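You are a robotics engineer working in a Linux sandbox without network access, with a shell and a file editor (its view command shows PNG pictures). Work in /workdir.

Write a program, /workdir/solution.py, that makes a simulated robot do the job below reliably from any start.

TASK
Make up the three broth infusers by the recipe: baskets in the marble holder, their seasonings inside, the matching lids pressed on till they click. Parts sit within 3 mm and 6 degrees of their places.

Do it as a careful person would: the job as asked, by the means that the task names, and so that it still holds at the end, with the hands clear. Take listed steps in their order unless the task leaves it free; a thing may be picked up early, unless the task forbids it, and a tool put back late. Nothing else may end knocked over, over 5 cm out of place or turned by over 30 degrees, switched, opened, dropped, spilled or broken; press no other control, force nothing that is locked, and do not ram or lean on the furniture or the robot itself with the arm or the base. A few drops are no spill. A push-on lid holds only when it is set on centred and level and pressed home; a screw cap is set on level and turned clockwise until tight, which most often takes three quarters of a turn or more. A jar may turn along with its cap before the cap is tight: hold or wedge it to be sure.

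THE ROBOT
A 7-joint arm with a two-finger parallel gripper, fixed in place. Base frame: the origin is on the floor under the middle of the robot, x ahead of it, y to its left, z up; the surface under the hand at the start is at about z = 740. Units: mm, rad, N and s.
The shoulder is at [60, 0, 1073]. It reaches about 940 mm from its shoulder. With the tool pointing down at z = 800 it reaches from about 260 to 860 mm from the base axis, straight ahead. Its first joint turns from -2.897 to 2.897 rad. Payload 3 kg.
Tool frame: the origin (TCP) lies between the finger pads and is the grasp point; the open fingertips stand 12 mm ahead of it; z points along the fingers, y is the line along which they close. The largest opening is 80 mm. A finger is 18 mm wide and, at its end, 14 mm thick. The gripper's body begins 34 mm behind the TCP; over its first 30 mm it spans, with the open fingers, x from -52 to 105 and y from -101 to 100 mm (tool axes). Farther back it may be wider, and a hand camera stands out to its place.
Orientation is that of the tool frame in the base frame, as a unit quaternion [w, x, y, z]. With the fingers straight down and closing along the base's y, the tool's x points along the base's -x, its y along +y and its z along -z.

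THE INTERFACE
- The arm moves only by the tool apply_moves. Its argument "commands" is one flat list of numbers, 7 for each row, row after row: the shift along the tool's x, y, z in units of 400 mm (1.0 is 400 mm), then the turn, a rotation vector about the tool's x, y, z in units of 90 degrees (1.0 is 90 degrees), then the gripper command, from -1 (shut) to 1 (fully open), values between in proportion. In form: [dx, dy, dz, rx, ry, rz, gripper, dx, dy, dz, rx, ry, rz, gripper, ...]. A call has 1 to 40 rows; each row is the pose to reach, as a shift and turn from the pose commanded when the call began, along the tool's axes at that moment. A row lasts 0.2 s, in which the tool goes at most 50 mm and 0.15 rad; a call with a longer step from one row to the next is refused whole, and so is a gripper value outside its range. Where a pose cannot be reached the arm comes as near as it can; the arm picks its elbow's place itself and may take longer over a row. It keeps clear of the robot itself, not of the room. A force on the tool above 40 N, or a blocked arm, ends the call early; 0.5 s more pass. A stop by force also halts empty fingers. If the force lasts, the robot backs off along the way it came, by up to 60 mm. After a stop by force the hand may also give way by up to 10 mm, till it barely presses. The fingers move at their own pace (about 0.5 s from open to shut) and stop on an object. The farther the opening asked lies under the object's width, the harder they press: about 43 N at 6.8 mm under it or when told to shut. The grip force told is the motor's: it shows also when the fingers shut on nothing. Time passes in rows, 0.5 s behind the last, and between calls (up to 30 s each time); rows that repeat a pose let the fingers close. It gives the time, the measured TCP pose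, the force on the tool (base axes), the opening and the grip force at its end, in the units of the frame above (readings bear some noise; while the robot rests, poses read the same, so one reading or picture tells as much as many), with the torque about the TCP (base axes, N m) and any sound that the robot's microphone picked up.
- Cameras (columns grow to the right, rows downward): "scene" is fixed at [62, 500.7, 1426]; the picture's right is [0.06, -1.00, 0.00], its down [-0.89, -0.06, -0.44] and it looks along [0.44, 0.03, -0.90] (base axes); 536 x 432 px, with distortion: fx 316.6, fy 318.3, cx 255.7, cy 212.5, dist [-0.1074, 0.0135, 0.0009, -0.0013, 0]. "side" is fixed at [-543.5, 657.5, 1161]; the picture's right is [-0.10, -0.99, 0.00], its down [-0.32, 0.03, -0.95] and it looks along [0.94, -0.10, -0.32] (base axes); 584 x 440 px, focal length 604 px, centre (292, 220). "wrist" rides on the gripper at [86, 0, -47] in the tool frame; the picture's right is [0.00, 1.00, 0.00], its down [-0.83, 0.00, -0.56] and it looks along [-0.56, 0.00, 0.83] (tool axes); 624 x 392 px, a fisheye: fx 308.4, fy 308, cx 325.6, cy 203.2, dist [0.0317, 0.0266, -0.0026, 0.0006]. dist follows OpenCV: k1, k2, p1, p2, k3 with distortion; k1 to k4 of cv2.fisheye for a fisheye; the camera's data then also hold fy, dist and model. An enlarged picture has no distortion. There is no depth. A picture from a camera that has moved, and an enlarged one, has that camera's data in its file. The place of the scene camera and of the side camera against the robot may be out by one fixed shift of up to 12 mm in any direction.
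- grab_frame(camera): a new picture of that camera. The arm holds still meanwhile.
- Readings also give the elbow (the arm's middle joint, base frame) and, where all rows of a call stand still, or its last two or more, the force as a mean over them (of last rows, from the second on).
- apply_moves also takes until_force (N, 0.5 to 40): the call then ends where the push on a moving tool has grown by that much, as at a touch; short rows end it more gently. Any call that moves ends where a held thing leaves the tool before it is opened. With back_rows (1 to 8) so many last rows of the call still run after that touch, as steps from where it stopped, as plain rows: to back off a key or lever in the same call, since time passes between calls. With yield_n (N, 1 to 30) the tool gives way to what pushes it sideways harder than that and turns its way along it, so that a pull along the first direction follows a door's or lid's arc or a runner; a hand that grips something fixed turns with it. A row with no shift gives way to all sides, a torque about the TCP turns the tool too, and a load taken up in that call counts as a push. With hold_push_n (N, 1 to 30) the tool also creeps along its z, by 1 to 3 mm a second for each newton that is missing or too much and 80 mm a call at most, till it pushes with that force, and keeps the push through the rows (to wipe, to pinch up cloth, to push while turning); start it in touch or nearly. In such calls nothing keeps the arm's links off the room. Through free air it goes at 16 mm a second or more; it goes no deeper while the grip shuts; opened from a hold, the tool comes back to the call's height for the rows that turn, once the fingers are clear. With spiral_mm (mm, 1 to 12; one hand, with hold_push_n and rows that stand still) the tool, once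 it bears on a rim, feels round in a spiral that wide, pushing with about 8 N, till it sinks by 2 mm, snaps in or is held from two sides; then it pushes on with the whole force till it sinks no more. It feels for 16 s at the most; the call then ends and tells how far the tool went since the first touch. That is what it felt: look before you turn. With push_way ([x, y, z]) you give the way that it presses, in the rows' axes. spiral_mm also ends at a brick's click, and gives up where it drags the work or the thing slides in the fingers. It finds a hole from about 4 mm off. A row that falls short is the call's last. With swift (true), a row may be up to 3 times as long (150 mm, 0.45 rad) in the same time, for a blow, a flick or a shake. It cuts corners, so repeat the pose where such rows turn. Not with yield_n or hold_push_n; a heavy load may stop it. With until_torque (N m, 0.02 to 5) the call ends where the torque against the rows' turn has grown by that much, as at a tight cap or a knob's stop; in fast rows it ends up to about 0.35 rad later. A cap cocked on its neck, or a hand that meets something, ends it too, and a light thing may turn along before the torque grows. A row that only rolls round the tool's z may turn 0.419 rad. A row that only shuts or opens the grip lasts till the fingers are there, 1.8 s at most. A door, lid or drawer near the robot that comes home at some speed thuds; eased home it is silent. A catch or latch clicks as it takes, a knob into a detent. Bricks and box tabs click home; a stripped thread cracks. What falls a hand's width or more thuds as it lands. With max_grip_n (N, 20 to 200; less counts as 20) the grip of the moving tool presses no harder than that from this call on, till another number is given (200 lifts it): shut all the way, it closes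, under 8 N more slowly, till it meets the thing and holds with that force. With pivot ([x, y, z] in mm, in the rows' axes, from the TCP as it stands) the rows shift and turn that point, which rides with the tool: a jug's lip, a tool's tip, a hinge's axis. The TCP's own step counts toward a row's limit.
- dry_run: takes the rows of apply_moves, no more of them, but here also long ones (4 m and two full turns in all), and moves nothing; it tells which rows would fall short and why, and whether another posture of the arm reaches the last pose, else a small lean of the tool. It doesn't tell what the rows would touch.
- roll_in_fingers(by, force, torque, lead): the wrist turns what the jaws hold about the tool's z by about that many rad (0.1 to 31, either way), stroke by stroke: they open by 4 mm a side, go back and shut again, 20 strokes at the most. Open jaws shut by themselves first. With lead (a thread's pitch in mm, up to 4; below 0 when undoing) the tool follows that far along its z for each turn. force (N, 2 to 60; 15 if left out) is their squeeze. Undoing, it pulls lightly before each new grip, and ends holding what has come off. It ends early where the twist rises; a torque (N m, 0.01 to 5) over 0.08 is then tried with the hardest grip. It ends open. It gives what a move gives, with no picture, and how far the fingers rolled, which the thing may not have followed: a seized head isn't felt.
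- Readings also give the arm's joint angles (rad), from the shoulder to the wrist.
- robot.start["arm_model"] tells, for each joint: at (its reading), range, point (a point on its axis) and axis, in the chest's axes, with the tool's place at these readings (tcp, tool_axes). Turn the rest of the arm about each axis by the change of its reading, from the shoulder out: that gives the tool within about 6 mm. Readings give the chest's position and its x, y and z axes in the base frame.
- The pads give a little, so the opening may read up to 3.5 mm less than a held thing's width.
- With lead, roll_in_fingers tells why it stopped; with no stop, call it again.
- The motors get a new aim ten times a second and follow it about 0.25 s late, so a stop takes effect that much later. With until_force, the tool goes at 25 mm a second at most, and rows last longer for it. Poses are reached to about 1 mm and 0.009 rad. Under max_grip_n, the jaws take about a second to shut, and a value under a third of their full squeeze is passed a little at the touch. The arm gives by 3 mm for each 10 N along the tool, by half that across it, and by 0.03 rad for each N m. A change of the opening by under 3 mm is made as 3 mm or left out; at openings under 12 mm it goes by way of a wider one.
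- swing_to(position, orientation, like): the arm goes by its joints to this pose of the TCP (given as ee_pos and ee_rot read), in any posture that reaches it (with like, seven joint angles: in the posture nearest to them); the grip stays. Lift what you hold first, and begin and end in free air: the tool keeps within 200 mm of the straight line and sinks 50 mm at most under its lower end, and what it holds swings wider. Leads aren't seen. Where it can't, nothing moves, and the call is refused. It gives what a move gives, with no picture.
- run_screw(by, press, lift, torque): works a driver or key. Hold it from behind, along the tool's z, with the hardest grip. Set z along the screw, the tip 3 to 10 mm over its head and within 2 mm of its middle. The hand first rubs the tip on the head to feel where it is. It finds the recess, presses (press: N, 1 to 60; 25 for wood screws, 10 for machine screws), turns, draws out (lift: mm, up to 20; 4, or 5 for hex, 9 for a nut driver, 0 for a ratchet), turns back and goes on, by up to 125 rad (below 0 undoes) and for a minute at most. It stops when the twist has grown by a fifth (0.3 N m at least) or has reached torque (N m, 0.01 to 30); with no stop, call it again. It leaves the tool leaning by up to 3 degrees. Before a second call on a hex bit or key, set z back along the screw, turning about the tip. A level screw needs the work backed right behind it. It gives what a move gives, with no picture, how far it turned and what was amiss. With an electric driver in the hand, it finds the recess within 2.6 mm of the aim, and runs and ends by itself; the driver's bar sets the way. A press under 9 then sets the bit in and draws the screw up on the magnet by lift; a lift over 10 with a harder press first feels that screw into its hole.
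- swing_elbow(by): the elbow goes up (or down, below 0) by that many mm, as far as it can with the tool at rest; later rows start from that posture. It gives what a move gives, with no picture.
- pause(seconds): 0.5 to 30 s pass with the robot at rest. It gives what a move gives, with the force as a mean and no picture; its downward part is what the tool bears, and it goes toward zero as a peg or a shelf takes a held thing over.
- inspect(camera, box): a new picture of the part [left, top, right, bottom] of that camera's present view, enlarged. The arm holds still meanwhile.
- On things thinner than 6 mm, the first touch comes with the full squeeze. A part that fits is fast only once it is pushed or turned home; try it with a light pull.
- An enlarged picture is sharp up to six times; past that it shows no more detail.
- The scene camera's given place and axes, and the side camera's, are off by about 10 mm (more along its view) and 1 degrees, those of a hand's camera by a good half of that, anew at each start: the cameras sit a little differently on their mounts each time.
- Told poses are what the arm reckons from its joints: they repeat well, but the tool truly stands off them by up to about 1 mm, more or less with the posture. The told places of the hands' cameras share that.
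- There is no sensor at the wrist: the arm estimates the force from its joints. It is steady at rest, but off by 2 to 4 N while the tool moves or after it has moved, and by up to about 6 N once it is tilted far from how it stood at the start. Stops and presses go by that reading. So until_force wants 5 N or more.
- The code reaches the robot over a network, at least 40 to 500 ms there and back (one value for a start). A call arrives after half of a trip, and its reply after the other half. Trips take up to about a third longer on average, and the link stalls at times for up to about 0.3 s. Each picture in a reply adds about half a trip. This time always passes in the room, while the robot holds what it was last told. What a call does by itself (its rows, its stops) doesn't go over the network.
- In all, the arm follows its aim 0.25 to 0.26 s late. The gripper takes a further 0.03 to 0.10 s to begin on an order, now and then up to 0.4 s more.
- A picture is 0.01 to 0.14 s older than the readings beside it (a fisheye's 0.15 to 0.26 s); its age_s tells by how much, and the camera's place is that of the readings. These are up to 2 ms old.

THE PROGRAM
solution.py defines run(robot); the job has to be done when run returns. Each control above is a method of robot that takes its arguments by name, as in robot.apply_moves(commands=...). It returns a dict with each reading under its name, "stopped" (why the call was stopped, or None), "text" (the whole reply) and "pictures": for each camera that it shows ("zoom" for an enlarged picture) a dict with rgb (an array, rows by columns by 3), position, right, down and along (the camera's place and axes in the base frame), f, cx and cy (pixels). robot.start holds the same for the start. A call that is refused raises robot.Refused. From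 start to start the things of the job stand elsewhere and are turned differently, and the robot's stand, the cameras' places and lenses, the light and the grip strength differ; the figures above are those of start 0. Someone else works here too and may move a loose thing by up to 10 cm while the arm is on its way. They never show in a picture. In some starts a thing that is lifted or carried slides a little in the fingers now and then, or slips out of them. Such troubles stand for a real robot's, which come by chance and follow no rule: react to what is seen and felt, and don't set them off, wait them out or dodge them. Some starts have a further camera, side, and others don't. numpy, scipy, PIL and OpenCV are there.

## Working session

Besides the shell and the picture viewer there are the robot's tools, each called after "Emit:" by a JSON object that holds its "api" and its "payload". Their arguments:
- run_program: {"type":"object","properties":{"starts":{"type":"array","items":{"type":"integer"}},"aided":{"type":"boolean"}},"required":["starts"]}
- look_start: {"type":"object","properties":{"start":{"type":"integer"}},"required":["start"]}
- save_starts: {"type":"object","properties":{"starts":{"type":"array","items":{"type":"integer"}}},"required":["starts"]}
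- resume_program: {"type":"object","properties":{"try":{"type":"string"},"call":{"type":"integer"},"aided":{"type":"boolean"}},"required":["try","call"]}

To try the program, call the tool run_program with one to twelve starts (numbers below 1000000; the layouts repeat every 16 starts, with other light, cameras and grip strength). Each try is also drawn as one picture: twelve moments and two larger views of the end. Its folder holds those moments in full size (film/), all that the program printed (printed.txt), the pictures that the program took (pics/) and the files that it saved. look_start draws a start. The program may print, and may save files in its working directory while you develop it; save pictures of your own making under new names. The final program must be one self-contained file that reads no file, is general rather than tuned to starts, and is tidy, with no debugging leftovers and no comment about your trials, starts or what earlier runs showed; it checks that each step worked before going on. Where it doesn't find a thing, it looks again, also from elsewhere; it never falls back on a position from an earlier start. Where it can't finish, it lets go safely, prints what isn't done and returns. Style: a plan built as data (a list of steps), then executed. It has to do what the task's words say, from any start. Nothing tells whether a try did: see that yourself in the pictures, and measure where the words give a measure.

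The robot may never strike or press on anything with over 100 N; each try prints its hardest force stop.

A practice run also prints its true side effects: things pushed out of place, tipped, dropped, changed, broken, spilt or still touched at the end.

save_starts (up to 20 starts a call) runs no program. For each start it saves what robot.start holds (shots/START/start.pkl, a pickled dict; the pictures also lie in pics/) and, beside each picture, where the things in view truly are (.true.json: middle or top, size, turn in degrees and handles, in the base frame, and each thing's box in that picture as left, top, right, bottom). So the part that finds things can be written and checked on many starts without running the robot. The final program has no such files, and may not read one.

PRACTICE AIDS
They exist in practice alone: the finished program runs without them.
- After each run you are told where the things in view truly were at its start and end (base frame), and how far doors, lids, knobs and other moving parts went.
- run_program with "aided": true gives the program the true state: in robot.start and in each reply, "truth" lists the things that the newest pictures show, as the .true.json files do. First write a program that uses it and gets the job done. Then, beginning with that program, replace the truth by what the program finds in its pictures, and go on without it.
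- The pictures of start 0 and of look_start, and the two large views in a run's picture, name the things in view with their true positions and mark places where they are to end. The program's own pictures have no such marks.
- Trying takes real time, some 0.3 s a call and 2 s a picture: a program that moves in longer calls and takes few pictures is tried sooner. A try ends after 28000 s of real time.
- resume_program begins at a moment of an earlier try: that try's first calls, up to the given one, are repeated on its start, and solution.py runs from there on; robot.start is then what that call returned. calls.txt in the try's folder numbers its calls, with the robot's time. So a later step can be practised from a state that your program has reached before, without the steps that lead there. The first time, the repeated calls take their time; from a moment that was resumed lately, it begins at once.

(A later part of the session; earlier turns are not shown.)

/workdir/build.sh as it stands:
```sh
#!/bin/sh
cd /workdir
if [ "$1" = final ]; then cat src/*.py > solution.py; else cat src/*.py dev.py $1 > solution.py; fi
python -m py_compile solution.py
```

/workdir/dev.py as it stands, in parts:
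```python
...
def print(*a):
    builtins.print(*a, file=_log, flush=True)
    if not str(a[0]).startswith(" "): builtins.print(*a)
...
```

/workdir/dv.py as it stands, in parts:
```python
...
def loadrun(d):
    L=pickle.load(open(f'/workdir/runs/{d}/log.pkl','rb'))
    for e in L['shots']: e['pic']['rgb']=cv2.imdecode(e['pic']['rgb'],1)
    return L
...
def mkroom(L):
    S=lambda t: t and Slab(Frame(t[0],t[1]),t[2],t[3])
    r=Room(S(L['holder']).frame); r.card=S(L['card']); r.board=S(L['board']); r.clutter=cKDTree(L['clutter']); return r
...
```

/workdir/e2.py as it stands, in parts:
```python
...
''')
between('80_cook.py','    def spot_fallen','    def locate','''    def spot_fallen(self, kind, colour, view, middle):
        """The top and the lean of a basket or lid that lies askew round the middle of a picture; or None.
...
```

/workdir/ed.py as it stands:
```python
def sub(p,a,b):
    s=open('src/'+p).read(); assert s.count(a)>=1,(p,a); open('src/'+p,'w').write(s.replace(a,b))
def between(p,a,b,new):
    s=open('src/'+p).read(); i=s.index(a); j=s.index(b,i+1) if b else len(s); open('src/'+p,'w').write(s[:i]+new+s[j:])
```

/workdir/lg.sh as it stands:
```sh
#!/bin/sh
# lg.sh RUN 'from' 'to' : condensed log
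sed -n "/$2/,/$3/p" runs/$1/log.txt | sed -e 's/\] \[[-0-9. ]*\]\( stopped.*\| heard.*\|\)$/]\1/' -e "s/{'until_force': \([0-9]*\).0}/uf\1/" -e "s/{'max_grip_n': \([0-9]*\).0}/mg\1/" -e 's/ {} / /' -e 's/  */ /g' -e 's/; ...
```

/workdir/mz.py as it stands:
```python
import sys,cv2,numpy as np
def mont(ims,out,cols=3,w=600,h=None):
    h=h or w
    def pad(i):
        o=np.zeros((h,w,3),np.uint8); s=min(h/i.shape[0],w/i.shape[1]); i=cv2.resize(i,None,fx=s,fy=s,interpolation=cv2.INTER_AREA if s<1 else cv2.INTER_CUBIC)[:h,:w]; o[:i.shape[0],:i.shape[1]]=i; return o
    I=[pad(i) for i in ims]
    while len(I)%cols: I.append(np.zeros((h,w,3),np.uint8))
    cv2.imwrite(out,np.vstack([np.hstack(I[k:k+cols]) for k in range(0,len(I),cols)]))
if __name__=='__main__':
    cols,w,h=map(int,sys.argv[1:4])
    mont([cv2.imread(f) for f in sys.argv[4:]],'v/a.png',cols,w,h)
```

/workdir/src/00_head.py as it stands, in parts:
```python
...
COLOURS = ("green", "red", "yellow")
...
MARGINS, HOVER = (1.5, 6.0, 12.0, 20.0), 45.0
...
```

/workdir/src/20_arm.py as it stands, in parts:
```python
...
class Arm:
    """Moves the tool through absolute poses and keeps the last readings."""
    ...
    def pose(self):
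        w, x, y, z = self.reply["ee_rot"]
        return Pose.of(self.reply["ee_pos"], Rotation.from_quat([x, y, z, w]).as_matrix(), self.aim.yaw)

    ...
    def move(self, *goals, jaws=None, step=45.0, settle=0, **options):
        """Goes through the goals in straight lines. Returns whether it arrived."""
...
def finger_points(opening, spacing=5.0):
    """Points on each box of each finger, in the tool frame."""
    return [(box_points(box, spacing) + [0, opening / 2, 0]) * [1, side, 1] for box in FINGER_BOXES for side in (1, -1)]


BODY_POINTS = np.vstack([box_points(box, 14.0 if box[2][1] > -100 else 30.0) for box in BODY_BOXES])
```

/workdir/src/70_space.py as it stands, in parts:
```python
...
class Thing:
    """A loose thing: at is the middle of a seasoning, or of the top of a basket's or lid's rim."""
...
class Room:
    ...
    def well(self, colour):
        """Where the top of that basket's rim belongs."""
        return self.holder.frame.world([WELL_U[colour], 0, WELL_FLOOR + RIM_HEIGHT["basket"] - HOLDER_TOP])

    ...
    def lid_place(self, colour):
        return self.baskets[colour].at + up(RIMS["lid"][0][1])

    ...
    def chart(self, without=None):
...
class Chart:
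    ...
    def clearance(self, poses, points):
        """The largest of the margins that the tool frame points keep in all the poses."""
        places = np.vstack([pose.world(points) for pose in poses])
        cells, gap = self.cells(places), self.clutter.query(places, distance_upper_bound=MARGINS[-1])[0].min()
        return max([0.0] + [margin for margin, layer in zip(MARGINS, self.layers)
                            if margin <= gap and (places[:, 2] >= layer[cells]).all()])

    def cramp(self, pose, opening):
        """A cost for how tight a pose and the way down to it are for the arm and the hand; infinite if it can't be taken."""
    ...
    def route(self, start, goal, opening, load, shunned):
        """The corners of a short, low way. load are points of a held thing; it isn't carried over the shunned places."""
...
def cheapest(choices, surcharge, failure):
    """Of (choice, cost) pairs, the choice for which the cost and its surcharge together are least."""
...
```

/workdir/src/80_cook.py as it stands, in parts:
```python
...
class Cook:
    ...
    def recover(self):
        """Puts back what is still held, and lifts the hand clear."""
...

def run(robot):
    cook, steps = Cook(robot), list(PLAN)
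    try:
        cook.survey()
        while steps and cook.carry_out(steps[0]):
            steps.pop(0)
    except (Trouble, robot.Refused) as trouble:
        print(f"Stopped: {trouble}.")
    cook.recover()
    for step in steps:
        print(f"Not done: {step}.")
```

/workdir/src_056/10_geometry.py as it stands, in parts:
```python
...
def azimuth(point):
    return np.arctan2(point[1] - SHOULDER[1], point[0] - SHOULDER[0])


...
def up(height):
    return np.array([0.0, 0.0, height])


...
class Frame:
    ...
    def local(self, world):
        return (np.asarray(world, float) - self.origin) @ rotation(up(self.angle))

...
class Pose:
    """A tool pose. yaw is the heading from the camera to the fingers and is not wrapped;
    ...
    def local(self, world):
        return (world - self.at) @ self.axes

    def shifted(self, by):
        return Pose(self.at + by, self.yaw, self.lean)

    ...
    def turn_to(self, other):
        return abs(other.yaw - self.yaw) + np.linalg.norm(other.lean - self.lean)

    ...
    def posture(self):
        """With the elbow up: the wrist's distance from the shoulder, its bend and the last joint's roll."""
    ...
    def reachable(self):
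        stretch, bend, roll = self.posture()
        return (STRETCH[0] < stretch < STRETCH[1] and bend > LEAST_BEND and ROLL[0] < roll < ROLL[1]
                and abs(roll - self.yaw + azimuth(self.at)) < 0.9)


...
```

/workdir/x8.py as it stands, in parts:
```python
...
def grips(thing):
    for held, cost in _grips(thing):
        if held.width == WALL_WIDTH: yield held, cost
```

View /workdir/v/a.png

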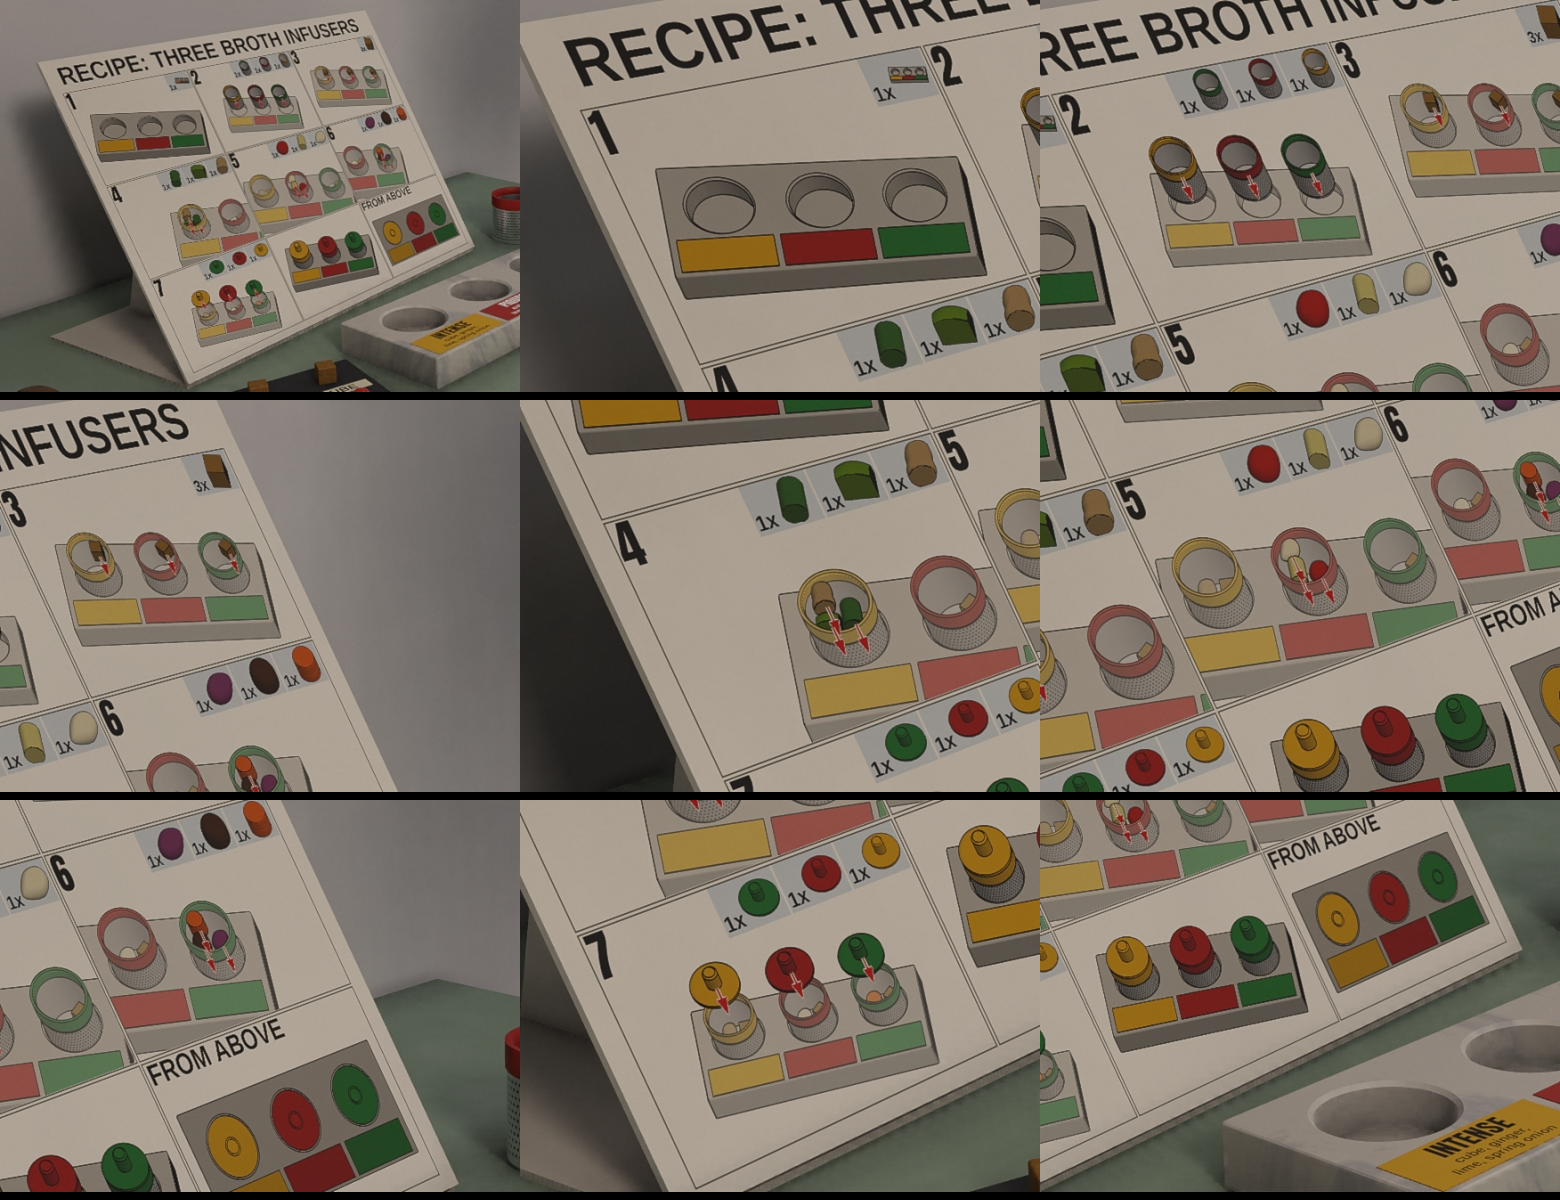

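```bash
cd /workdir && sed -i '/print("   /d' src/*.py && cat > e3.py <<'EOF'
from ed import *
sub('80_cook.py','''    cook.recover()
    for step in steps:''','''    cook.recover()
    cook.arm.move(cook.arm.aim.shifted(up(2 * HOVER)))
    for step in steps:''')
s=open('dev.py').read()
s=s.replace('def run(robot):','''_fh, _ff, _ca, _sink, _ph = fit_held, fit_fallen, changed_area, Arm.sink_to, Arm.press_home
def fit_held(view, kind, colour, top, pose):
    r = _fh(view, kind, colour, top, pose); print("   held", (r[0] - top).round(1), np.degrees(r[1]).round(1), round(r[2], 2)); return r
def fit_fallen(*a):
    r = _ff(*a); print("   fallen", r[0].round(1), r[1].round(2), round(r[2], 2)); return r
def changed_area(*a):
    r = _ca(*a); print("   changed", r); return r
def _dsink(self, goal, slack):
    _sink(self, goal, slack); print("   sink dz", (self.pose.at - goal.at).round(1))
Arm.sink_to = _dsink
_fr = fit_rim
def fit_rim(view, kind, colour, top, play):
    r = _fr(view, kind, colour, top, play)
    if play == 4.0: print("   check", kind, (r[0] - top).round(1), round(r[1], 2))
    return r
def run(robot):''')
open('dev.py','w').write(s)
EOF
python e3.py && ./build.sh && grep -n "print(" src/*.py
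```

```text
src/80_cook.py:307:                print(f"The {self.held.thing.kind} goes down where it is: {trouble}.")
src/80_cook.py:398:                print(f"Could not {step}: {trouble}.")
src/80_cook.py:413:        print(f"Stopped: {trouble}.")
src/80_cook.py:417:        print(f"Not done: {step}.")
```

Emit:
{"api": "run_program", "payload": {"starts": [25,26,29,30,32,33,34,35,36,37,38,39]}}

```text
start 25: the program ran to its end; ended at 561 s after 294 calls; force stops 0; side effects: none; picture: runs/062_start25/film.png
truly, at the start (base frame, mm): yellow infuser basket middle [580.0, 448.0, 767.0], turned -51.0 degrees; bouillon cube middle [204.0, 835.0, 759.0], turned -64.0 degrees; ginger chunk middle [203.0, 750.0, 760.0], turned -51.0 degrees; lime chunk middle [202.0, 665.0, 761.0], turned -38.0 degrees; spring onion chunk middle [75.0, 709.0, 760.0], turned -25.0 degrees; red infuser basket middle [623.0, 592.0, 767.0], turned -17.0 degrees; bouillon cube middle [246.0, 792.0, 759.0], turned -62.0 degrees; small peeled clove middle [118.0, 751.0, 760.0], turned -49.0 degrees; lemongrass chunk middle [159.0, 623.0, 759.0], turned -36.0 degrees; red cherry pepper middle [245.0, 707.0, 760.0], turned -23.0 degrees; green infuser basket middle [447.0, 313.0, 767.0], turned -10.0 degrees; bouillon cube middle [288.0, 749.0, 759.0], turned -60.0 degrees; carrot chunk middle [160.0, 708.0, 759.0], turned -47.0 degrees; mushroom cap middle [117.0, 666.0, 760.0], turned -34.0 degrees; small shallot middle [161.0, 793.0, 760.0], turned -71.0 degrees; yellow infuser lid middle [714.0, 466.0, 755.0], turned -74.0 degrees
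truly, at the end (base frame, mm): yellow infuser basket middle [371.0, 657.0, 777.0], turned -80.0 degrees; bouillon cube middle [384.0, 657.0, 761.0], turned -174.0 degrees; ginger chunk middle [368.0, 660.0, 773.0], turned -121.0 degrees; lime chunk middle [364.0, 668.0, 759.0], turned 2.0 degrees; spring onion chunk middle [360.0, 642.0, 764.0], turned -81.0 degrees; red infuser basket middle [435.0, 592.0, 777.0], turned -6.0 degrees; bouillon cube middle [446.0, 593.0, 761.0], turned -35.0 degrees; small peeled clove middle [441.0, 610.0, 764.0], turned 0.0 degrees; lemongrass chunk middle [425.0, 593.0, 761.0], turned 49.0 degrees; red cherry pepper middle [431.0, 574.0, 764.0], turned -63.0 degrees; green infuser basket middle [501.0, 526.0, 777.0], turned -11.0 degrees; bouillon cube middle [508.0, 526.0, 761.0], turned -82.0 degrees; carrot chunk middle [501.0, 543.0, 764.0], turned 2.0 degrees; mushroom cap middle [489.0, 526.0, 762.0], turned -35.0 degrees; small shallot middle [505.0, 510.0, 762.0], turned 172.0 degrees; yellow infuser lid middle [371.0, 657.0, 813.0], turned -74.0 degrees
Could not seat the basket of the green infuser: stopped in row 4: the held thing left the tool; the commanded pose is now the measured one.

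start 26: the program ran to its end; ended at 607 s after 283 calls; force stops 0; side effects: none; picture: runs/062_start26/film.png
truly, at the start (base frame, mm): yellow infuser basket middle [581.0, 457.0, 767.0], turned -50.0 degrees; bouillon cube middle [182.0, 838.0, 759.0], turned -59.0 degrees; ginger chunk middle [187.0, 753.0, 760.0], turned -46.0 degrees; lime chunk middle [192.0, 668.0, 761.0], turned -33.0 degrees; spring onion chunk middle [63.0, 702.0, 760.0], turned -20.0 degrees; red infuser basket middle [668.0, 590.0, 767.0], turned -25.0 degrees; bouillon cube middle [227.0, 798.0, 759.0], turned -57.0 degrees; small peeled clove middle [102.0, 747.0, 760.0], turned -44.0 degrees; lemongrass chunk middle [153.0, 623.0, 759.0], turned -31.0 degrees; red cherry pepper middle [232.0, 713.0, 760.0], turned -18.0 degrees; green infuser basket middle [406.0, 433.0, 767.0], turned -16.0 degrees; bouillon cube middle [272.0, 758.0, 759.0], turned -55.0 degrees; carrot chunk middle [147.0, 708.0, 759.0], turned -42.0 degrees; mushroom cap middle [108.0, 663.0, 760.0], turned -29.0 degrees; small shallot middle [142.0, 793.0, 760.0], turned -66.0 degrees; yellow infuser lid middle [712.0, 432.0, 755.0], turned -57.0 degrees
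truly, at the end (base frame, mm): yellow infuser basket middle [371.0, 656.0, 777.0], turned -51.0 degrees; bouillon cube middle [386.0, 658.0, 761.0], turned -160.0 degrees; ginger chunk middle [386.0, 656.0, 777.0], turned 70.0 degrees; lime chunk middle [365.0, 669.0, 759.0], turned 14.0 degrees; spring onion chunk middle [362.0, 640.0, 764.0], turned -58.0 degrees; red infuser basket middle [436.0, 592.0, 777.0], turned -25.0 degrees; bouillon cube middle [447.0, 592.0, 761.0], turned -54.0 degrees; small peeled clove middle [446.0, 591.0, 776.0], turned 32.0 degrees; lemongrass chunk middle [432.0, 607.0, 765.0], turned 5.0 degrees; red cherry pepper middle [420.0, 586.0, 762.0], turned 157.0 degrees; green infuser basket middle [501.0, 526.0, 777.0], turned -15.0 degrees; bouillon cube middle [515.0, 524.0, 761.0], turned -62.0 degrees; carrot chunk middle [506.0, 540.0, 764.0], turned -62.0 degrees; mushroom cap middle [485.0, 533.0, 764.0], turned 64.0 degrees; small shallot middle [499.0, 514.0, 762.0], turned -156.0 degrees; yellow infuser lid middle [371.0, 656.0, 813.0], turned -56.0 degrees

start 29: the program ran to its end; ended at 550 s after 293 calls; force stops 0; side effects: none; picture: runs/062_start29/film.png
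truly, at the start (base frame, mm): yellow infuser basket middle [568.0, 440.0, 767.0], turned -42.0 degrees; bouillon cube middle [226.0, 854.0, 759.0], turned -78.0 degrees; ginger chunk middle [205.0, 772.0, 760.0], turned -65.0 degrees; lime chunk middle [183.0, 690.0, 761.0], turned -52.0 degrees; spring onion chunk middle [71.0, 763.0, 760.0], turned -39.0 degrees; red infuser basket middle [637.0, 488.0, 767.0], turned -52.0 degrees; bouillon cube middle [256.0, 802.0, 759.0], turned -76.0 degrees; small peeled clove middle [123.0, 793.0, 760.0], turned -63.0 degrees; lemongrass chunk middle [131.0, 659.0, 759.0], turned -50.0 degrees; red cherry pepper middle [235.0, 720.0, 760.0], turned -37.0 degrees; green infuser basket middle [527.0, 373.0, 767.0], turned -44.0 degrees; bouillon cube middle [287.0, 750.0, 759.0], turned -74.0 degrees; carrot chunk middle [153.0, 741.0, 759.0], turned -61.0 degrees; mushroom cap middle [101.0, 711.0, 760.0], turned -48.0 degrees; small shallot middle [174.0, 823.0, 760.0], turned -85.0 degrees; yellow infuser lid middle [741.0, 555.0, 755.0], turned -65.0 degrees
truly, at the end (base frame, mm): yellow infuser basket middle [370.0, 656.0, 777.0], turned -43.0 degrees; bouillon cube middle [381.0, 655.0, 761.0], turned -155.0 degrees; ginger chunk middle [373.0, 674.0, 763.0], turned 144.0 degrees; lime chunk middle [357.0, 664.0, 763.0], turned -173.0 degrees; spring onion chunk middle [358.0, 644.0, 764.0], turned -111.0 degrees; red infuser basket middle [436.0, 592.0, 777.0], turned -51.0 degrees; bouillon cube middle [448.0, 590.0, 761.0], turned -51.0 degrees; small peeled clove middle [445.0, 606.0, 765.0], turned -58.0 degrees; lemongrass chunk middle [431.0, 598.0, 764.0], turned 146.0 degrees; red cherry pepper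 middle [419.0, 585.0, 762.0], turned 139.0 degrees; green infuser basket middle [501.0, 527.0, 777.0], turned -43.0 degrees; bouillon cube middle [513.0, 527.0, 761.0], turned -61.0 degrees; carrot chunk middle [498.0, 541.0, 764.0], turned 71.0 degrees; mushroom cap middle [500.0, 511.0, 764.0], turned 38.0 degrees; small shallot middle [486.0, 526.0, 762.0], turned -35.0 degrees; yellow infuser lid middle [370.0, 656.0, 813.0], turned -154.0 degrees
Could not press the lid of the red infuser: stopped in row 9: the held thing left the tool; the commanded pose is now the measured one.

start 30: the program ran to its end; ended at 547 s after 275 calls; force stops 0; side effects: none; picture: runs/062_start30/film.png
truly, at the start (base frame, mm): yellow infuser basket middle [728.0, -88.0, 767.0], turned -110.0 degrees; bouillon cube middle [769.0, 481.0, 759.0], turned -111.0 degrees; ginger chunk middle [706.0, 424.0, 760.0], turned -98.0 degrees; lime chunk middle [643.0, 367.0, 761.0], turned -85.0 degrees; spring onion chunk middle [589.0, 490.0, 760.0], turned -72.0 degrees; red infuser basket middle [814.0, -97.0, 767.0], turned -87.0 degrees; bouillon cube middle [766.0, 421.0, 759.0], turned -109.0 degrees; small peeled clove middle [649.0, 487.0, 760.0], turned -96.0 degrees; lemongrass chunk middle [583.0, 371.0, 759.0], turned -83.0 degrees; red cherry pepper middle [702.0, 364.0, 760.0], turned -70.0 degrees; green infuser basket middle [526.0, -6.0, 767.0], turned -100.0 degrees; bouillon cube middle [762.0, 361.0, 759.0], turned -107.0 degrees; carrot chunk middle [646.0, 427.0, 759.0], turned -94.0 degrees; mushroom cap middle [586.0, 431.0, 760.0], turned -81.0 degrees; small shallot middle [709.0, 484.0, 760.0], turned -118.0 degrees; yellow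 infuser lid middle [905.0, -110.0, 755.0], turned -82.0 degrees
truly, at the end (base frame, mm): yellow infuser basket middle [726.0, 201.0, 777.0], turned -110.0 degrees; bouillon cube middle [735.0, 193.0, 761.0], turned -87.0 degrees; ginger chunk middle [716.0, 215.0, 767.0], turned -142.0 degrees; lime chunk middle [735.0, 212.0, 759.0], turned -8.0 degrees; spring onion chunk middle [711.0, 196.0, 764.0], turned -74.0 degrees; red infuser basket middle [727.0, 110.0, 777.0], turned -88.0 degrees; bouillon cube middle [735.0, 101.0, 761.0], turned -109.0 degrees; small peeled clove middle [745.0, 116.0, 765.0], turned 112.0 degrees; lemongrass chunk middle [727.0, 126.0, 761.0], turned -8.0 degrees; red cherry pepper middle [709.0, 112.0, 762.0], turned 121.0 degrees; green infuser basket middle [727.0, 18.0, 777.0], turned -101.0 degrees; bouillon cube middle [734.0, 10.0, 761.0], turned -179.0 degrees; carrot chunk middle [732.0, 31.0, 764.0], turned -172.0 degrees; mushroom cap middle [713.0, 26.0, 762.0], turned -81.0 degrees; small shallot middle [714.0, 5.0, 762.0], turned 156.0 degrees; yellow infuser lid middle [905.0, -110.0, 755.0], turned -82.0 degrees
Could not press the lid of the yellow infuser: no clear way.
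Could not press the lid of the yellow infuser: no clear way.
Could not press the lid of the yellow infuser: no clear way.
Could not press the lid of the yellow infuser: no clear way.
Could not press the lid of the yellow infuser: no clear way.
Not done: press the lid of the yellow infuser.

start 32: the program ran to its end; ended at 563 s after 282 calls; force stops 0; side effects: none; picture: runs/062_start32/film.png
truly, at the start (base frame, mm): yellow infuser basket middle [595.0, 444.0, 767.0], turned -42.0 degrees; bouillon cube middle [227.0, 835.0, 759.0], turned -78.0 degrees; ginger chunk middle [205.0, 753.0, 760.0], turned -65.0 degrees; lime chunk middle [184.0, 671.0, 761.0], turned -52.0 degrees; spring onion chunk middle [72.0, 744.0, 760.0], turned -39.0 degrees; red infuser basket middle [674.0, 529.0, 767.0], turned -40.0 degrees; bouillon cube middle [257.0, 783.0, 759.0], turned -76.0 degrees; small peeled clove middle [123.0, 774.0, 760.0], turned -63.0 degrees; lemongrass chunk middle [132.0, 641.0, 759.0], turned -50.0 degrees; red cherry pepper middle [236.0, 701.0, 760.0], turned -37.0 degrees; green infuser basket middle [412.0, 410.0, 767.0], turned -74.0 degrees; bouillon cube middle [288.0, 732.0, 759.0], turned -74.0 degrees; carrot chunk middle [154.0, 723.0, 759.0], turned -61.0 degrees; mushroom cap middle [102.0, 692.0, 760.0], turned -48.0 degrees; small shallot middle [175.0, 805.0, 760.0], turned -85.0 degrees; yellow infuser lid middle [761.0, 466.0, 755.0], turned -21.0 degrees
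truly, at the end (base frame, mm): yellow infuser basket middle [370.0, 657.0, 777.0], turned -34.0 degrees; bouillon cube middle [384.0, 661.0, 761.0], turned -150.0 degrees; ginger chunk middle [372.0, 672.0, 771.0], turned -130.0 degrees; lime chunk middle [361.0, 662.0, 759.0], turned 6.0 degrees; spring onion chunk middle [362.0, 641.0, 764.0], turned -53.0 degrees; red infuser basket middle [436.0, 592.0, 777.0], turned -103.0 degrees; bouillon cube middle [447.0, 591.0, 761.0], turned -54.0 degrees; small peeled clove middle [442.0, 608.0, 765.0], turned -168.0 degrees; lemongrass chunk middle [427.0, 604.0, 764.0], turned 116.0 degrees; red cherry pepper middle [420.0, 586.0, 762.0], turned 151.0 degrees; green infuser basket middle [501.0, 527.0, 777.0], turned -74.0 degrees; bouillon cube middle [513.0, 526.0, 761.0], turned -61.0 degrees; carrot chunk middle [498.0, 513.0, 766.0], turned 54.0 degrees; mushroom cap middle [495.0, 537.0, 764.0], turned -53.0 degrees; small shallot middle [484.0, 522.0, 761.0], turned -64.0 degrees; yellow infuser lid middle [370.0, 657.0, 813.0], turned -18.0 degrees

start 33: the program ran to its end; ended at 551 s after 285 calls; force stops 0; side effects: none; picture: runs/062_start33/film.png
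truly, at the start (base frame, mm): yellow infuser basket middle [722.0, -82.0, 767.0], turned -88.0 degrees; bouillon cube middle [768.0, 485.0, 759.0], turned -104.0 degrees; ginger chunk middle [712.0, 422.0, 760.0], turned -91.0 degrees; lime chunk middle [657.0, 358.0, 761.0], turned -78.0 degrees; spring onion chunk middle [589.0, 474.0, 760.0], turned -65.0 degrees; red infuser basket middle [896.0, -90.0, 767.0], turned -75.0 degrees; bouillon cube middle [772.0, 426.0, 759.0], turned -102.0 degrees; small peeled clove middle [649.0, 478.0, 760.0], turned -89.0 degrees; lemongrass chunk middle [596.0, 354.0, 759.0], turned -76.0 degrees; red cherry pepper middle [716.0, 362.0, 760.0], turned -63.0 degrees; green infuser basket middle [545.0, -81.0, 767.0], turned -114.0 degrees; bouillon cube middle [776.0, 366.0, 759.0], turned -100.0 degrees; carrot chunk middle [652.0, 418.0, 759.0], turned -87.0 degrees; mushroom cap middle [593.0, 414.0, 760.0], turned -74.0 degrees; small shallot middle [709.0, 482.0, 760.0], turned -111.0 degrees; yellow infuser lid middle [838.0, -185.0, 755.0], turned -111.0 degrees
truly, at the end (base frame, mm): yellow infuser basket middle [726.0, 202.0, 777.0], turned -87.0 degrees; bouillon cube middle [733.0, 195.0, 761.0], turned -86.0 degrees; ginger chunk middle [741.0, 207.0, 777.0], turned 5.0 degrees; lime chunk middle [732.0, 216.0, 759.0], turned -21.0 degrees; spring onion chunk middle [708.0, 200.0, 764.0], turned -116.0 degrees; red infuser basket middle [727.0, 110.0, 777.0], turned -120.0 degrees; bouillon cube middle [738.0, 102.0, 761.0], turned -105.0 degrees; small peeled clove middle [721.0, 94.0, 764.0], turned 4.0 degrees; lemongrass chunk middle [734.0, 127.0, 765.0], turned -60.0 degrees; red cherry pepper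 middle [715.0, 123.0, 762.0], turned 53.0 degrees; green infuser basket middle [727.0, 18.0, 777.0], turned -114.0 degrees; bouillon cube middle [735.0, 10.0, 761.0], turned -114.0 degrees; carrot chunk middle [737.0, 29.0, 764.0], turned -55.0 degrees; mushroom cap middle [712.0, 9.0, 766.0], turned -116.0 degrees; small shallot middle [717.0, 27.0, 761.0], turned -119.0 degrees; yellow infuser lid middle [726.0, 202.0, 813.0], turned -111.0 degrees

start 34: the program ran to its end; ended at 528 s after 281 calls; force stops 0; side effects: none; picture: runs/062_start34/film.png
truly, at the start (base frame, mm): yellow infuser basket middle [723.0, -107.0, 767.0], turned -96.0 degrees; bouillon cube middle [765.0, 444.0, 759.0], turned -120.0 degrees; ginger chunk middle [694.0, 398.0, 760.0], turned -107.0 degrees; lime chunk middle [623.0, 351.0, 761.0], turned -94.0 degrees; spring onion chunk middle [589.0, 481.0, 760.0], turned -81.0 degrees; red infuser basket middle [917.0, -81.0, 767.0], turned -112.0 degrees; bouillon cube middle [752.0, 385.0, 759.0], turned -118.0 degrees; small peeled clove middle [647.0, 468.0, 760.0], turned -105.0 degrees; lemongrass chunk middle [564.0, 364.0, 759.0], turned -92.0 degrees; red cherry pepper middle [681.0, 339.0, 760.0], turned -79.0 degrees; green infuser basket middle [528.0, -55.0, 767.0], turned -95.0 degrees; bouillon cube middle [740.0, 326.0, 759.0], turned -116.0 degrees; carrot chunk middle [635.0, 410.0, 759.0], turned -103.0 degrees; mushroom cap middle [576.0, 422.0, 760.0], turned -90.0 degrees; small shallot middle [706.0, 456.0, 760.0], turned -127.0 degrees; yellow infuser lid middle [888.0, -169.0, 755.0], turned -87.0 degrees
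truly, at the end (base frame, mm): yellow infuser basket middle [725.0, 202.0, 777.0], turned -95.0 degrees; bouillon cube middle [738.0, 193.0, 761.0], turned 166.0 degrees; ginger chunk middle [737.0, 211.0, 763.0], turned 177.0 degrees; lime chunk middle [719.0, 214.0, 763.0], turned -107.0 degrees; spring onion chunk middle [719.0, 193.0, 762.0], turned -6.0 degrees; red infuser basket middle [726.0, 109.0, 777.0], turned -7.0 degrees; bouillon cube middle [734.0, 101.0, 761.0], turned -93.0 degrees; small peeled clove middle [742.0, 116.0, 765.0], turned -176.0 degrees; lemongrass chunk middle [723.0, 122.0, 761.0], turned -173.0 degrees; red cherry pepper middle [710.0, 103.0, 764.0], turned -134.0 degrees; green infuser basket middle [725.0, 18.0, 777.0], turned -95.0 degrees; bouillon cube middle [736.0, 6.0, 761.0], turned -111.0 degrees; carrot chunk middle [716.0, 6.0, 764.0], turned -131.0 degrees; mushroom cap middle [740.0, 25.0, 762.0], turned -87.0 degrees; small shallot middle [710.0, 25.0, 762.0], turned -127.0 degrees; yellow infuser lid middle [725.0, 202.0, 813.0], turned -87.0 degrees

start 35: the program ran to its end; ended at 516 s after 285 calls; force stops 0; side effects: none; picture: runs/062_start35/film.png
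truly, at the start (base frame, mm): yellow infuser basket middle [578.0, 454.0, 767.0], turned -47.0 degrees; bouillon cube middle [221.0, 836.0, 759.0], turned -69.0 degrees; ginger chunk middle [212.0, 752.0, 760.0], turned -56.0 degrees; lime chunk middle [203.0, 667.0, 761.0], turned -43.0 degrees; spring onion chunk middle [81.0, 723.0, 760.0], turned -30.0 degrees; red infuser basket middle [654.0, 502.0, 767.0], turned -58.0 degrees; bouillon cube middle [259.0, 789.0, 759.0], turned -67.0 degrees; small peeled clove middle [128.0, 761.0, 760.0], turned -54.0 degrees; lemongrass chunk middle [156.0, 630.0, 759.0], turned -41.0 degrees; red cherry pepper middle [249.0, 704.0, 760.0], turned -28.0 degrees; green infuser basket middle [410.0, 317.0, 767.0], turned -21.0 degrees; bouillon cube middle [296.0, 742.0, 759.0], turned -65.0 degrees; carrot chunk middle [165.0, 714.0, 759.0], turned -52.0 degrees; mushroom cap middle [118.0, 676.0, 760.0], turned -39.0 degrees; small shallot middle [174.0, 798.0, 760.0], turned -76.0 degrees; yellow infuser lid middle [756.0, 463.0, 755.0], turned -26.0 degrees
truly, at the end (base frame, mm): yellow infuser basket middle [370.0, 656.0, 777.0], turned -46.0 degrees; bouillon cube middle [386.0, 659.0, 761.0], turned -150.0 degrees; ginger chunk middle [372.0, 674.0, 763.0], turned 167.0 degrees; lime chunk middle [357.0, 658.0, 767.0], turned -28.0 degrees; spring onion chunk middle [370.0, 644.0, 762.0], turned 39.0 degrees; red infuser basket middle [436.0, 591.0, 777.0], turned -58.0 degrees; bouillon cube middle [449.0, 591.0, 761.0], turned -51.0 degrees; small peeled clove middle [435.0, 585.0, 771.0], turned 123.0 degrees; lemongrass chunk middle [438.0, 607.0, 767.0], turned 138.0 degrees; red cherry pepper middle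 [423.0, 580.0, 762.0], turned 159.0 degrees; green infuser basket middle [501.0, 526.0, 777.0], turned -36.0 degrees; bouillon cube middle [513.0, 527.0, 761.0], turned -68.0 degrees; carrot chunk middle [505.0, 541.0, 774.0], turned -60.0 degrees; mushroom cap middle [497.0, 512.0, 764.0], turned -41.0 degrees; small shallot middle [491.0, 533.0, 762.0], turned -54.0 degrees; yellow infuser lid middle [370.0, 656.0, 813.0], turned -27.0 degrees

start 36: the program ran to its end; ended at 537 s after 279 calls; force stops 0; side effects: none; picture: runs/062_start36/film.png
truly, at the start (base frame, mm): yellow infuser basket middle [586.0, 431.0, 767.0], turned -38.0 degrees; bouillon cube middle [240.0, 855.0, 759.0], turned -73.0 degrees; ginger chunk middle [225.0, 772.0, 760.0], turned -60.0 degrees; lime chunk middle [211.0, 688.0, 761.0], turned -47.0 degrees; spring onion chunk middle [93.0, 752.0, 760.0], turned -34.0 degrees; red infuser basket middle [638.0, 498.0, 767.0], turned -32.0 degrees; bouillon cube middle [275.0, 806.0, 759.0], turned -71.0 degrees; small peeled clove middle [142.0, 786.0, 760.0], turned -58.0 degrees; lemongrass chunk middle [162.0, 654.0, 759.0], turned -45.0 degrees; red cherry pepper middle [260.0, 723.0, 760.0], turned -32.0 degrees; green infuser basket middle [448.0, 330.0, 767.0], turned -23.0 degrees; bouillon cube middle [309.0, 757.0, 759.0], turned -69.0 degrees; carrot chunk middle [176.0, 737.0, 759.0], turned -56.0 degrees; mushroom cap middle [127.0, 703.0, 760.0], turned -43.0 degrees; small shallot middle [191.0, 821.0, 760.0], turned -80.0 degrees; yellow infuser lid middle [764.0, 447.0, 755.0], turned -31.0 degrees
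truly, at the end (base frame, mm): yellow infuser basket middle [370.0, 657.0, 777.0], turned -29.0 degrees; bouillon cube middle [387.0, 663.0, 761.0], turned -160.0 degrees; ginger chunk middle [370.0, 659.0, 770.0], turned -111.0 degrees; lime chunk middle [365.0, 669.0, 759.0], turned 33.0 degrees; spring onion chunk middle [366.0, 639.0, 764.0], turned -56.0 degrees; red infuser basket middle [436.0, 591.0, 777.0], turned -32.0 degrees; bouillon cube middle [448.0, 591.0, 761.0], turned -55.0 degrees; small peeled clove middle [445.0, 606.0, 764.0], turned -88.0 degrees; lemongrass chunk middle [424.0, 589.0, 761.0], turned -130.0 degrees; red cherry pepper middle [436.0, 577.0, 763.0], turned 39.0 degrees; green infuser basket middle [501.0, 527.0, 777.0], turned -22.0 degrees; bouillon cube middle [518.0, 527.0, 761.0], turned -172.0 degrees; carrot chunk middle [499.0, 525.0, 770.0], turned 4.0 degrees; mushroom cap middle [490.0, 541.0, 763.0], turned 44.0 degrees; small shallot middle [502.0, 512.0, 762.0], turned -140.0 degrees; yellow infuser lid middle [370.0, 657.0, 813.0], turned -28.0 degrees

start 37: the program ran to its end; ended at 637 s after 280 calls; force stops 0; side effects: none; picture: runs/062_start37/film.png
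truly, at the start (base frame, mm): yellow infuser basket middle [561.0, 446.0, 767.0], turned -43.0 degrees; bouillon cube middle [186.0, 835.0, 759.0], turned -59.0 degrees; ginger chunk middle [192.0, 750.0, 760.0], turned -46.0 degrees; lime chunk middle [198.0, 666.0, 761.0], turned -33.0 degrees; spring onion chunk middle [68.0, 699.0, 760.0], turned -20.0 degrees; red infuser basket middle [651.0, 503.0, 767.0], turned -19.0 degrees; bouillon cube middle [231.0, 796.0, 759.0], turned -57.0 degrees; small peeled clove middle [108.0, 744.0, 760.0], turned -44.0 degrees; lemongrass chunk middle [159.0, 620.0, 759.0], turned -31.0 degrees; red cherry pepper middle [238.0, 711.0, 760.0], turned -18.0 degrees; green infuser basket middle [454.0, 385.0, 767.0], turned -16.0 degrees; bouillon cube middle [277.0, 756.0, 759.0], turned -55.0 degrees; carrot chunk middle [153.0, 705.0, 759.0], turned -42.0 degrees; mushroom cap middle [114.0, 660.0, 760.0], turned -29.0 degrees; small shallot middle [147.0, 789.0, 760.0], turned -66.0 degrees; yellow infuser lid middle [775.0, 513.0, 755.0], turned -64.0 degrees
truly, at the end (base frame, mm): yellow infuser basket middle [370.0, 656.0, 777.0], turned -43.0 degrees; bouillon cube middle [386.0, 658.0, 761.0], turned -88.0 degrees; ginger chunk middle [368.0, 658.0, 771.0], turned -133.0 degrees; lime chunk middle [364.0, 668.0, 759.0], turned 21.0 degrees; spring onion chunk middle [363.0, 639.0, 764.0], turned -76.0 degrees; red infuser basket middle [436.0, 591.0, 777.0], turned -14.0 degrees; bouillon cube middle [447.0, 591.0, 761.0], turned -53.0 degrees; small peeled clove middle [436.0, 577.0, 761.0], turned 105.0 degrees; lemongrass chunk middle [435.0, 609.0, 765.0], turned -4.0 degrees; red cherry pepper middle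 [419.0, 586.0, 763.0], turned 112.0 degrees; green infuser basket middle [501.0, 526.0, 777.0], turned -17.0 degrees; bouillon cube middle [517.0, 527.0, 761.0], turned -68.0 degrees; carrot chunk middle [498.0, 541.0, 765.0], turned -31.0 degrees; mushroom cap middle [502.0, 515.0, 762.0], turned 132.0 degrees; small shallot middle [484.0, 526.0, 762.0], turned -101.0 degrees; yellow infuser lid middle [370.0, 656.0, 813.0], turned -79.0 degrees

start 38: the program ran to its end; ended at 562 s after 285 calls; force stops 0; side effects: none; picture: runs/062_start38/film.png
truly, at the start (base frame, mm): yellow infuser basket middle [581.0, 429.0, 767.0], turned -56.0 degrees; bouillon cube middle [222.0, 834.0, 759.0], turned -64.0 degrees; ginger chunk middle [221.0, 749.0, 760.0], turned -51.0 degrees; lime chunk middle [220.0, 664.0, 761.0], turned -38.0 degrees; spring onion chunk middle [93.0, 709.0, 760.0], turned -25.0 degrees; red infuser basket middle [660.0, 528.0, 767.0], turned -35.0 degrees; bouillon cube middle [264.0, 791.0, 759.0], turned -62.0 degrees; small peeled clove middle [136.0, 751.0, 760.0], turned -49.0 degrees; lemongrass chunk middle [176.0, 623.0, 759.0], turned -36.0 degrees; red cherry pepper middle [263.0, 706.0, 760.0], turned -23.0 degrees; green infuser basket middle [383.0, 414.0, 767.0], turned -50.0 degrees; bouillon cube middle [306.0, 748.0, 759.0], turned -60.0 degrees; carrot chunk middle [178.0, 707.0, 759.0], turned -47.0 degrees; mushroom cap middle [135.0, 666.0, 760.0], turned -34.0 degrees; small shallot middle [179.0, 792.0, 760.0], turned -71.0 degrees; yellow infuser lid middle [768.0, 494.0, 755.0], turned -35.0 degrees
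truly, at the end (base frame, mm): yellow infuser basket middle [371.0, 657.0, 777.0], turned -43.0 degrees; bouillon cube middle [381.0, 659.0, 761.0], turned -152.0 degrees; ginger chunk middle [368.0, 674.0, 763.0], turned -165.0 degrees; lime chunk middle [360.0, 657.0, 763.0], turned -21.0 degrees; spring onion chunk middle [369.0, 639.0, 764.0], turned -51.0 degrees; red infuser basket middle [436.0, 591.0, 777.0], turned -50.0 degrees; bouillon cube middle [447.0, 590.0, 761.0], turned -73.0 degrees; small peeled clove middle [444.0, 608.0, 765.0], turned 100.0 degrees; lemongrass chunk middle [428.0, 600.0, 762.0], turned -36.0 degrees; red cherry pepper middle [418.0, 586.0, 761.0], turned 132.0 degrees; green infuser basket middle [501.0, 526.0, 777.0], turned -64.0 degrees; bouillon cube middle [511.0, 525.0, 761.0], turned -69.0 degrees; carrot chunk middle [501.0, 541.0, 773.0], turned -39.0 degrees; mushroom cap middle [499.0, 510.0, 764.0], turned 16.0 degrees; small shallot middle [488.0, 532.0, 762.0], turned -47.0 degrees; yellow infuser lid middle [371.0, 657.0, 813.0], turned -27.0 degrees

start 39: the program ran to its end; ended at 599 s after 284 calls; force stops 0; side effects: none; picture: runs/062_start39/film.png
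truly, at the start (base frame, mm): yellow infuser basket middle [585.0, 428.0, 767.0], turned -44.0 degrees; bouillon cube middle [221.0, 829.0, 759.0], turned -69.0 degrees; ginger chunk middle [212.0, 745.0, 760.0], turned -56.0 degrees; lime chunk middle [204.0, 660.0, 761.0], turned -43.0 degrees; spring onion chunk middle [81.0, 715.0, 760.0], turned -30.0 degrees; red infuser basket middle [681.0, 537.0, 767.0], turned -35.0 degrees; bouillon cube middle [259.0, 782.0, 759.0], turned -67.0 degrees; small peeled clove middle [128.0, 753.0, 760.0], turned -54.0 degrees; lemongrass chunk middle [157.0, 622.0, 759.0], turned -41.0 degrees; red cherry pepper middle [250.0, 698.0, 760.0], turned -28.0 degrees; green infuser basket middle [433.0, 318.0, 767.0], turned -39.0 degrees; bouillon cube middle [297.0, 736.0, 759.0], turned -65.0 degrees; carrot chunk middle [166.0, 706.0, 759.0], turned -52.0 degrees; mushroom cap middle [119.0, 669.0, 760.0], turned -39.0 degrees; small shallot middle [174.0, 791.0, 760.0], turned -76.0 degrees; yellow infuser lid middle [739.0, 471.0, 755.0], turned -42.0 degrees
truly, at the end (base frame, mm): yellow infuser basket middle [371.0, 657.0, 777.0], turned -40.0 degrees; bouillon cube middle [384.0, 660.0, 761.0], turned -145.0 degrees; ginger chunk middle [368.0, 668.0, 762.0], turned -143.0 degrees; lime chunk middle [354.0, 653.0, 763.0], turned -60.0 degrees; spring onion chunk middle [368.0, 640.0, 764.0], turned -10.0 degrees; red infuser basket middle [436.0, 592.0, 777.0], turned -68.0 degrees; bouillon cube middle [449.0, 592.0, 761.0], turned -53.0 degrees; small peeled clove middle [432.0, 609.0, 763.0], turned 163.0 degrees; lemongrass chunk middle [424.0, 590.0, 761.0], turned -142.0 degrees; red cherry pepper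 middle [441.0, 575.0, 764.0], turned -35.0 degrees; green infuser basket middle [501.0, 526.0, 777.0], turned -38.0 degrees; bouillon cube middle [512.0, 525.0, 761.0], turned -40.0 degrees; carrot chunk middle [500.0, 540.0, 766.0], turned -71.0 degrees; mushroom cap middle [489.0, 524.0, 762.0], turned -40.0 degrees; small shallot middle [503.0, 507.0, 762.0], turned -161.0 degrees; yellow infuser lid middle [371.0, 657.0, 813.0], turned -46.0 degrees
```

```bash
cd /workdir; ./lg.sh 062_start30 'press the lid of the yellow' 'Not done' 40; tail -8 runs/062_start30/log.txt | cut -c1-200; grep -B6 "== press the lid of the yellow" runs/062_start30/log.txt | cut -c1-160
```

```text
 == press the lid of the yellow infuser cpu 32
Could not press the lid of the yellow infuser: no clear way.
 269 t503 1 j80 [664.8 126.1 880.7] err [ 0. 0. -0.1] y2.67 l0.35 o79.6 g0 [-1. -1. -0.]
Could not press the lid of the yellow infuser: no clear way.
 270 t514 1 j80 [664.8 126.1 880.7] err [0. 0. 0.] y2.67 l0.35 o79.6 g0 [-1. -1. -0.]
Could not press the lid of the yellow infuser: no clear way.
 271 t524 1 j80 [664.8 126.1 880.7] err [0. 0. 0.] y2.67 l0.35 o79.6 g0 [-1. -1. -0.]
Could not press the lid of the yellow infuser: no clear way.
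 272 t535 1 j80 [664.8 126.1 880.7] err [0. 0. 0.] y2.67 l0.35 o79.6 g0 [-1. -1. -0.]
Could not press the lid of the yellow infuser: no clear way.
 273 t546 1 j80 [664.8 126.1 880.7] err [0. 0. 0.] y2.67 l0.35 o79.6 g0 [-1. -1. -0.]
 274 t546 1 j80 [664.8 126.1 880.7] err [0. 0. 0.] y2.67 l0.35 o79.6 g0 [-1. -1. -0.]
 275 t547 2 j80 [664.8 125.9 970.8] err [ 0. -0.2 0.1] y2.66 l0.35 o79.6 g0 [ 0. -0. -1.]
Not done: press the lid of the yellow infuser.
  271 t524 1 {} j80 [664.8 126.1 880.7] err [0. 0. 0.] y2.67 l0.35 o79.6 g0 [-1. -1. -0.] [-0.   0.4  0.2  2.1 -0.7  0.3 -2.1]
Could not press the lid of the yellow infuser: no clear way.
  272 t535 1 {} j80 [664.8 126.1 880.7] err [0. 0. 0.] y2.67 l0.35 o79.6 g0 [-1. -1. -0.] [-0.   0.4  0.2  2.1 -0.7  0.3 -2.1]
Could not press the lid of the yellow infuser: no clear way.
  273 t546 1 {} j80 [664.8 126.1 880.7] err [0. 0. 0.] y2.67 l0.35 o79.6 g0 [-1. -1. -0.] [-0.   0.4  0.2  2.1 -0.7  0.3 -2.1]
  274 t546 1 {} j80 [664.8 126.1 880.7] err [0. 0. 0.] y2.67 l0.35 o79.6 g0 [-1. -1. -0.] [-0.   0.4  0.2  2.1 -0.7  0.3 -2.1]
  275 t547 2 {} j80 [664.8 125.9 970.8] err [ 0.  -0.2  0.1] y2.66 l0.35 o79.6 g0 [ 0. -0. -1.] [-0.1  0.2  0.3  2.2 -0.5  0.5 -2.3]
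Not done: press the lid of the yellow infuser.
  264 t488 2 {} j0 [726.4 110.4 823.7] err [0.  0.5 0.2] y2.32 l0.01 o16.8 g42 [-1. -2.  2.] [-0.1  0.7  0.3  1.7 -0.3  0.8 -2.1]
  265 t488 2 {} j29 [726.5 110.3 823.6] err [ 0.1 -0.1 -0.1] y2.32 l0.00 o28.9 g0 [-0. -1.  3.] [-0.1  0.7  0.3  1.7 -0.3  0.8 -2.1]
  266 t490 3 {} j29 [725.9 110.  867.8] err [-0.6 -0.3 -0.8] y2.32 l0.01 o28.9 g0 [ 0.  1. -0.] [-0.1  0.7  0.3  1.7 -0.3  0.8 -2.2]
  267 t492 9 {} j80 [664.8 126.1 880.8] err [-0.1 -0.4 -0. ] y2.67 l0.35 o79.6 g0 [-1. -1. -0.] [-0.   0.4  0.2  2.1 -0.7  0.3 -2.1]
  268 look 50
   check lid [0.2 0.6 0.5] 1.0
  == press the lid of the yellow infuser cpu 32
```

```bash
cd /workdir && grep -h "notice" runs/062_start30/log.txt | head -4 | cut -c1-300; cat > t54.py <<'EOF'
from dv import *
import time
L=loadrun('062_start30'); room=mkroom(L)
th=Thing('lid','yellow',np.array([905,-110,750.]))
room.loose=[th]
for c in COLOURS: room.baskets[c]=Thing('basket',c,room.well(c))
for c in ('green','red'): room.lids[c]=Thing('lid',c,room.lid_place(c))
start=Pose(*L['shots'][-1]['pose'])
print('card',room.card.frame.local(th.at), room.card.u, room.card.v, 'start',start.posture(), start.reachable())
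ch=room.chart(without=th)
ch_=[(h,cost+0.25*h.grip.turn_to(start)) for h,cost in grips(th)]
h=cheapest(ch_,lambda h: ch.cramp(h.grip,h.jaws),'x'); g=h.grip.shifted(up(HOVER))
print('grip',g.at,g.yaw-azimuth(g.at),g.tilt,g.posture(), ch.cramp(h.grip,h.jaws))
ch=room.chart()
hand=np.vstack([BODY_POINTS,*finger_points(80,10.)])
print('clear', ch.clearance([start],hand), ch.clearance([g],hand), ch.clearance([g],BODY_POINTS))
t=time.time()
try: print(ch.route(start,g,80,np.zeros((0,3)),()))
except Trouble as e: print(e, time.time()-t)
EOF
python t54.py
```

```text
   notice + redlid@607,-112,750/0.0 redbasket@815,-96,795/0.0 greenlid@690,-187,750/0.0 greenbasket@527,-6,795/0.0 yellowbasket@729,-87,795/0.0 | - | = | x
   notice + yellowlid@906,-111,750/0.0 | - | = redlid@608,-112,750/0.0 redbasket@816,-97,795/0.0 greenlid@691,-188,750/0.0 yellowbasket@730,-88,795/0.0 | x
   notice + mushroom@589,430,760/0.9 garlic@652,488,760/1.0 lemongrass@585,370,760/1.1 shallot@712,485,760/1.3 ginger@709,425,760/1.6 cube@770,421,760/1.7 cube@767,360,760/1.7 spring onion@591,492,760/1.7 cube@773,482,760/1.8 lime@644,367,760/1.9 chilli@705,363,760/2.1 carrot@649,428,760/2.6 | - | =
   notice + | - | = greenbasket@526,-5,795/0.1 | x
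card [66.87 43.82 10.02] (-420.0, 0) (0, np.float64(152.49999999999997)) start (np.float64(480.04280055649696), np.float64(0.3062320010411989), np.float64(2.211910539823401)) True
grip [ 903.75 -110.72  812.05] 0.6540752785237169 0.5 (np.float64(702.584228243329), np.float64(0.6825420781845299), np.float64(1.0307799460774676)) 1.8213056831234917
clear 20.0 6.0 20.0
[Pose(at=array([664.8, 126.1, 880.8]), yaw=np.float64(2.870720116203989), lean=array([ 0.34, -0.09])), Pose(at=array([739.8, 126.1, 880.8]), yaw=np.float64(2.38582489222813), lean=array([ 0.36, -0.02])), Pose(at=array([ 903.75, -110.72,  880.8 ]), yaw=np.float64(0.5235987755982988), lean=array([0.43, 0.25])), Pose(at=array([ 903.75, -110.72,  812.05]), yaw=np.float64(0.5235987755982988), lean=array([0.43, 0.25]))]
```

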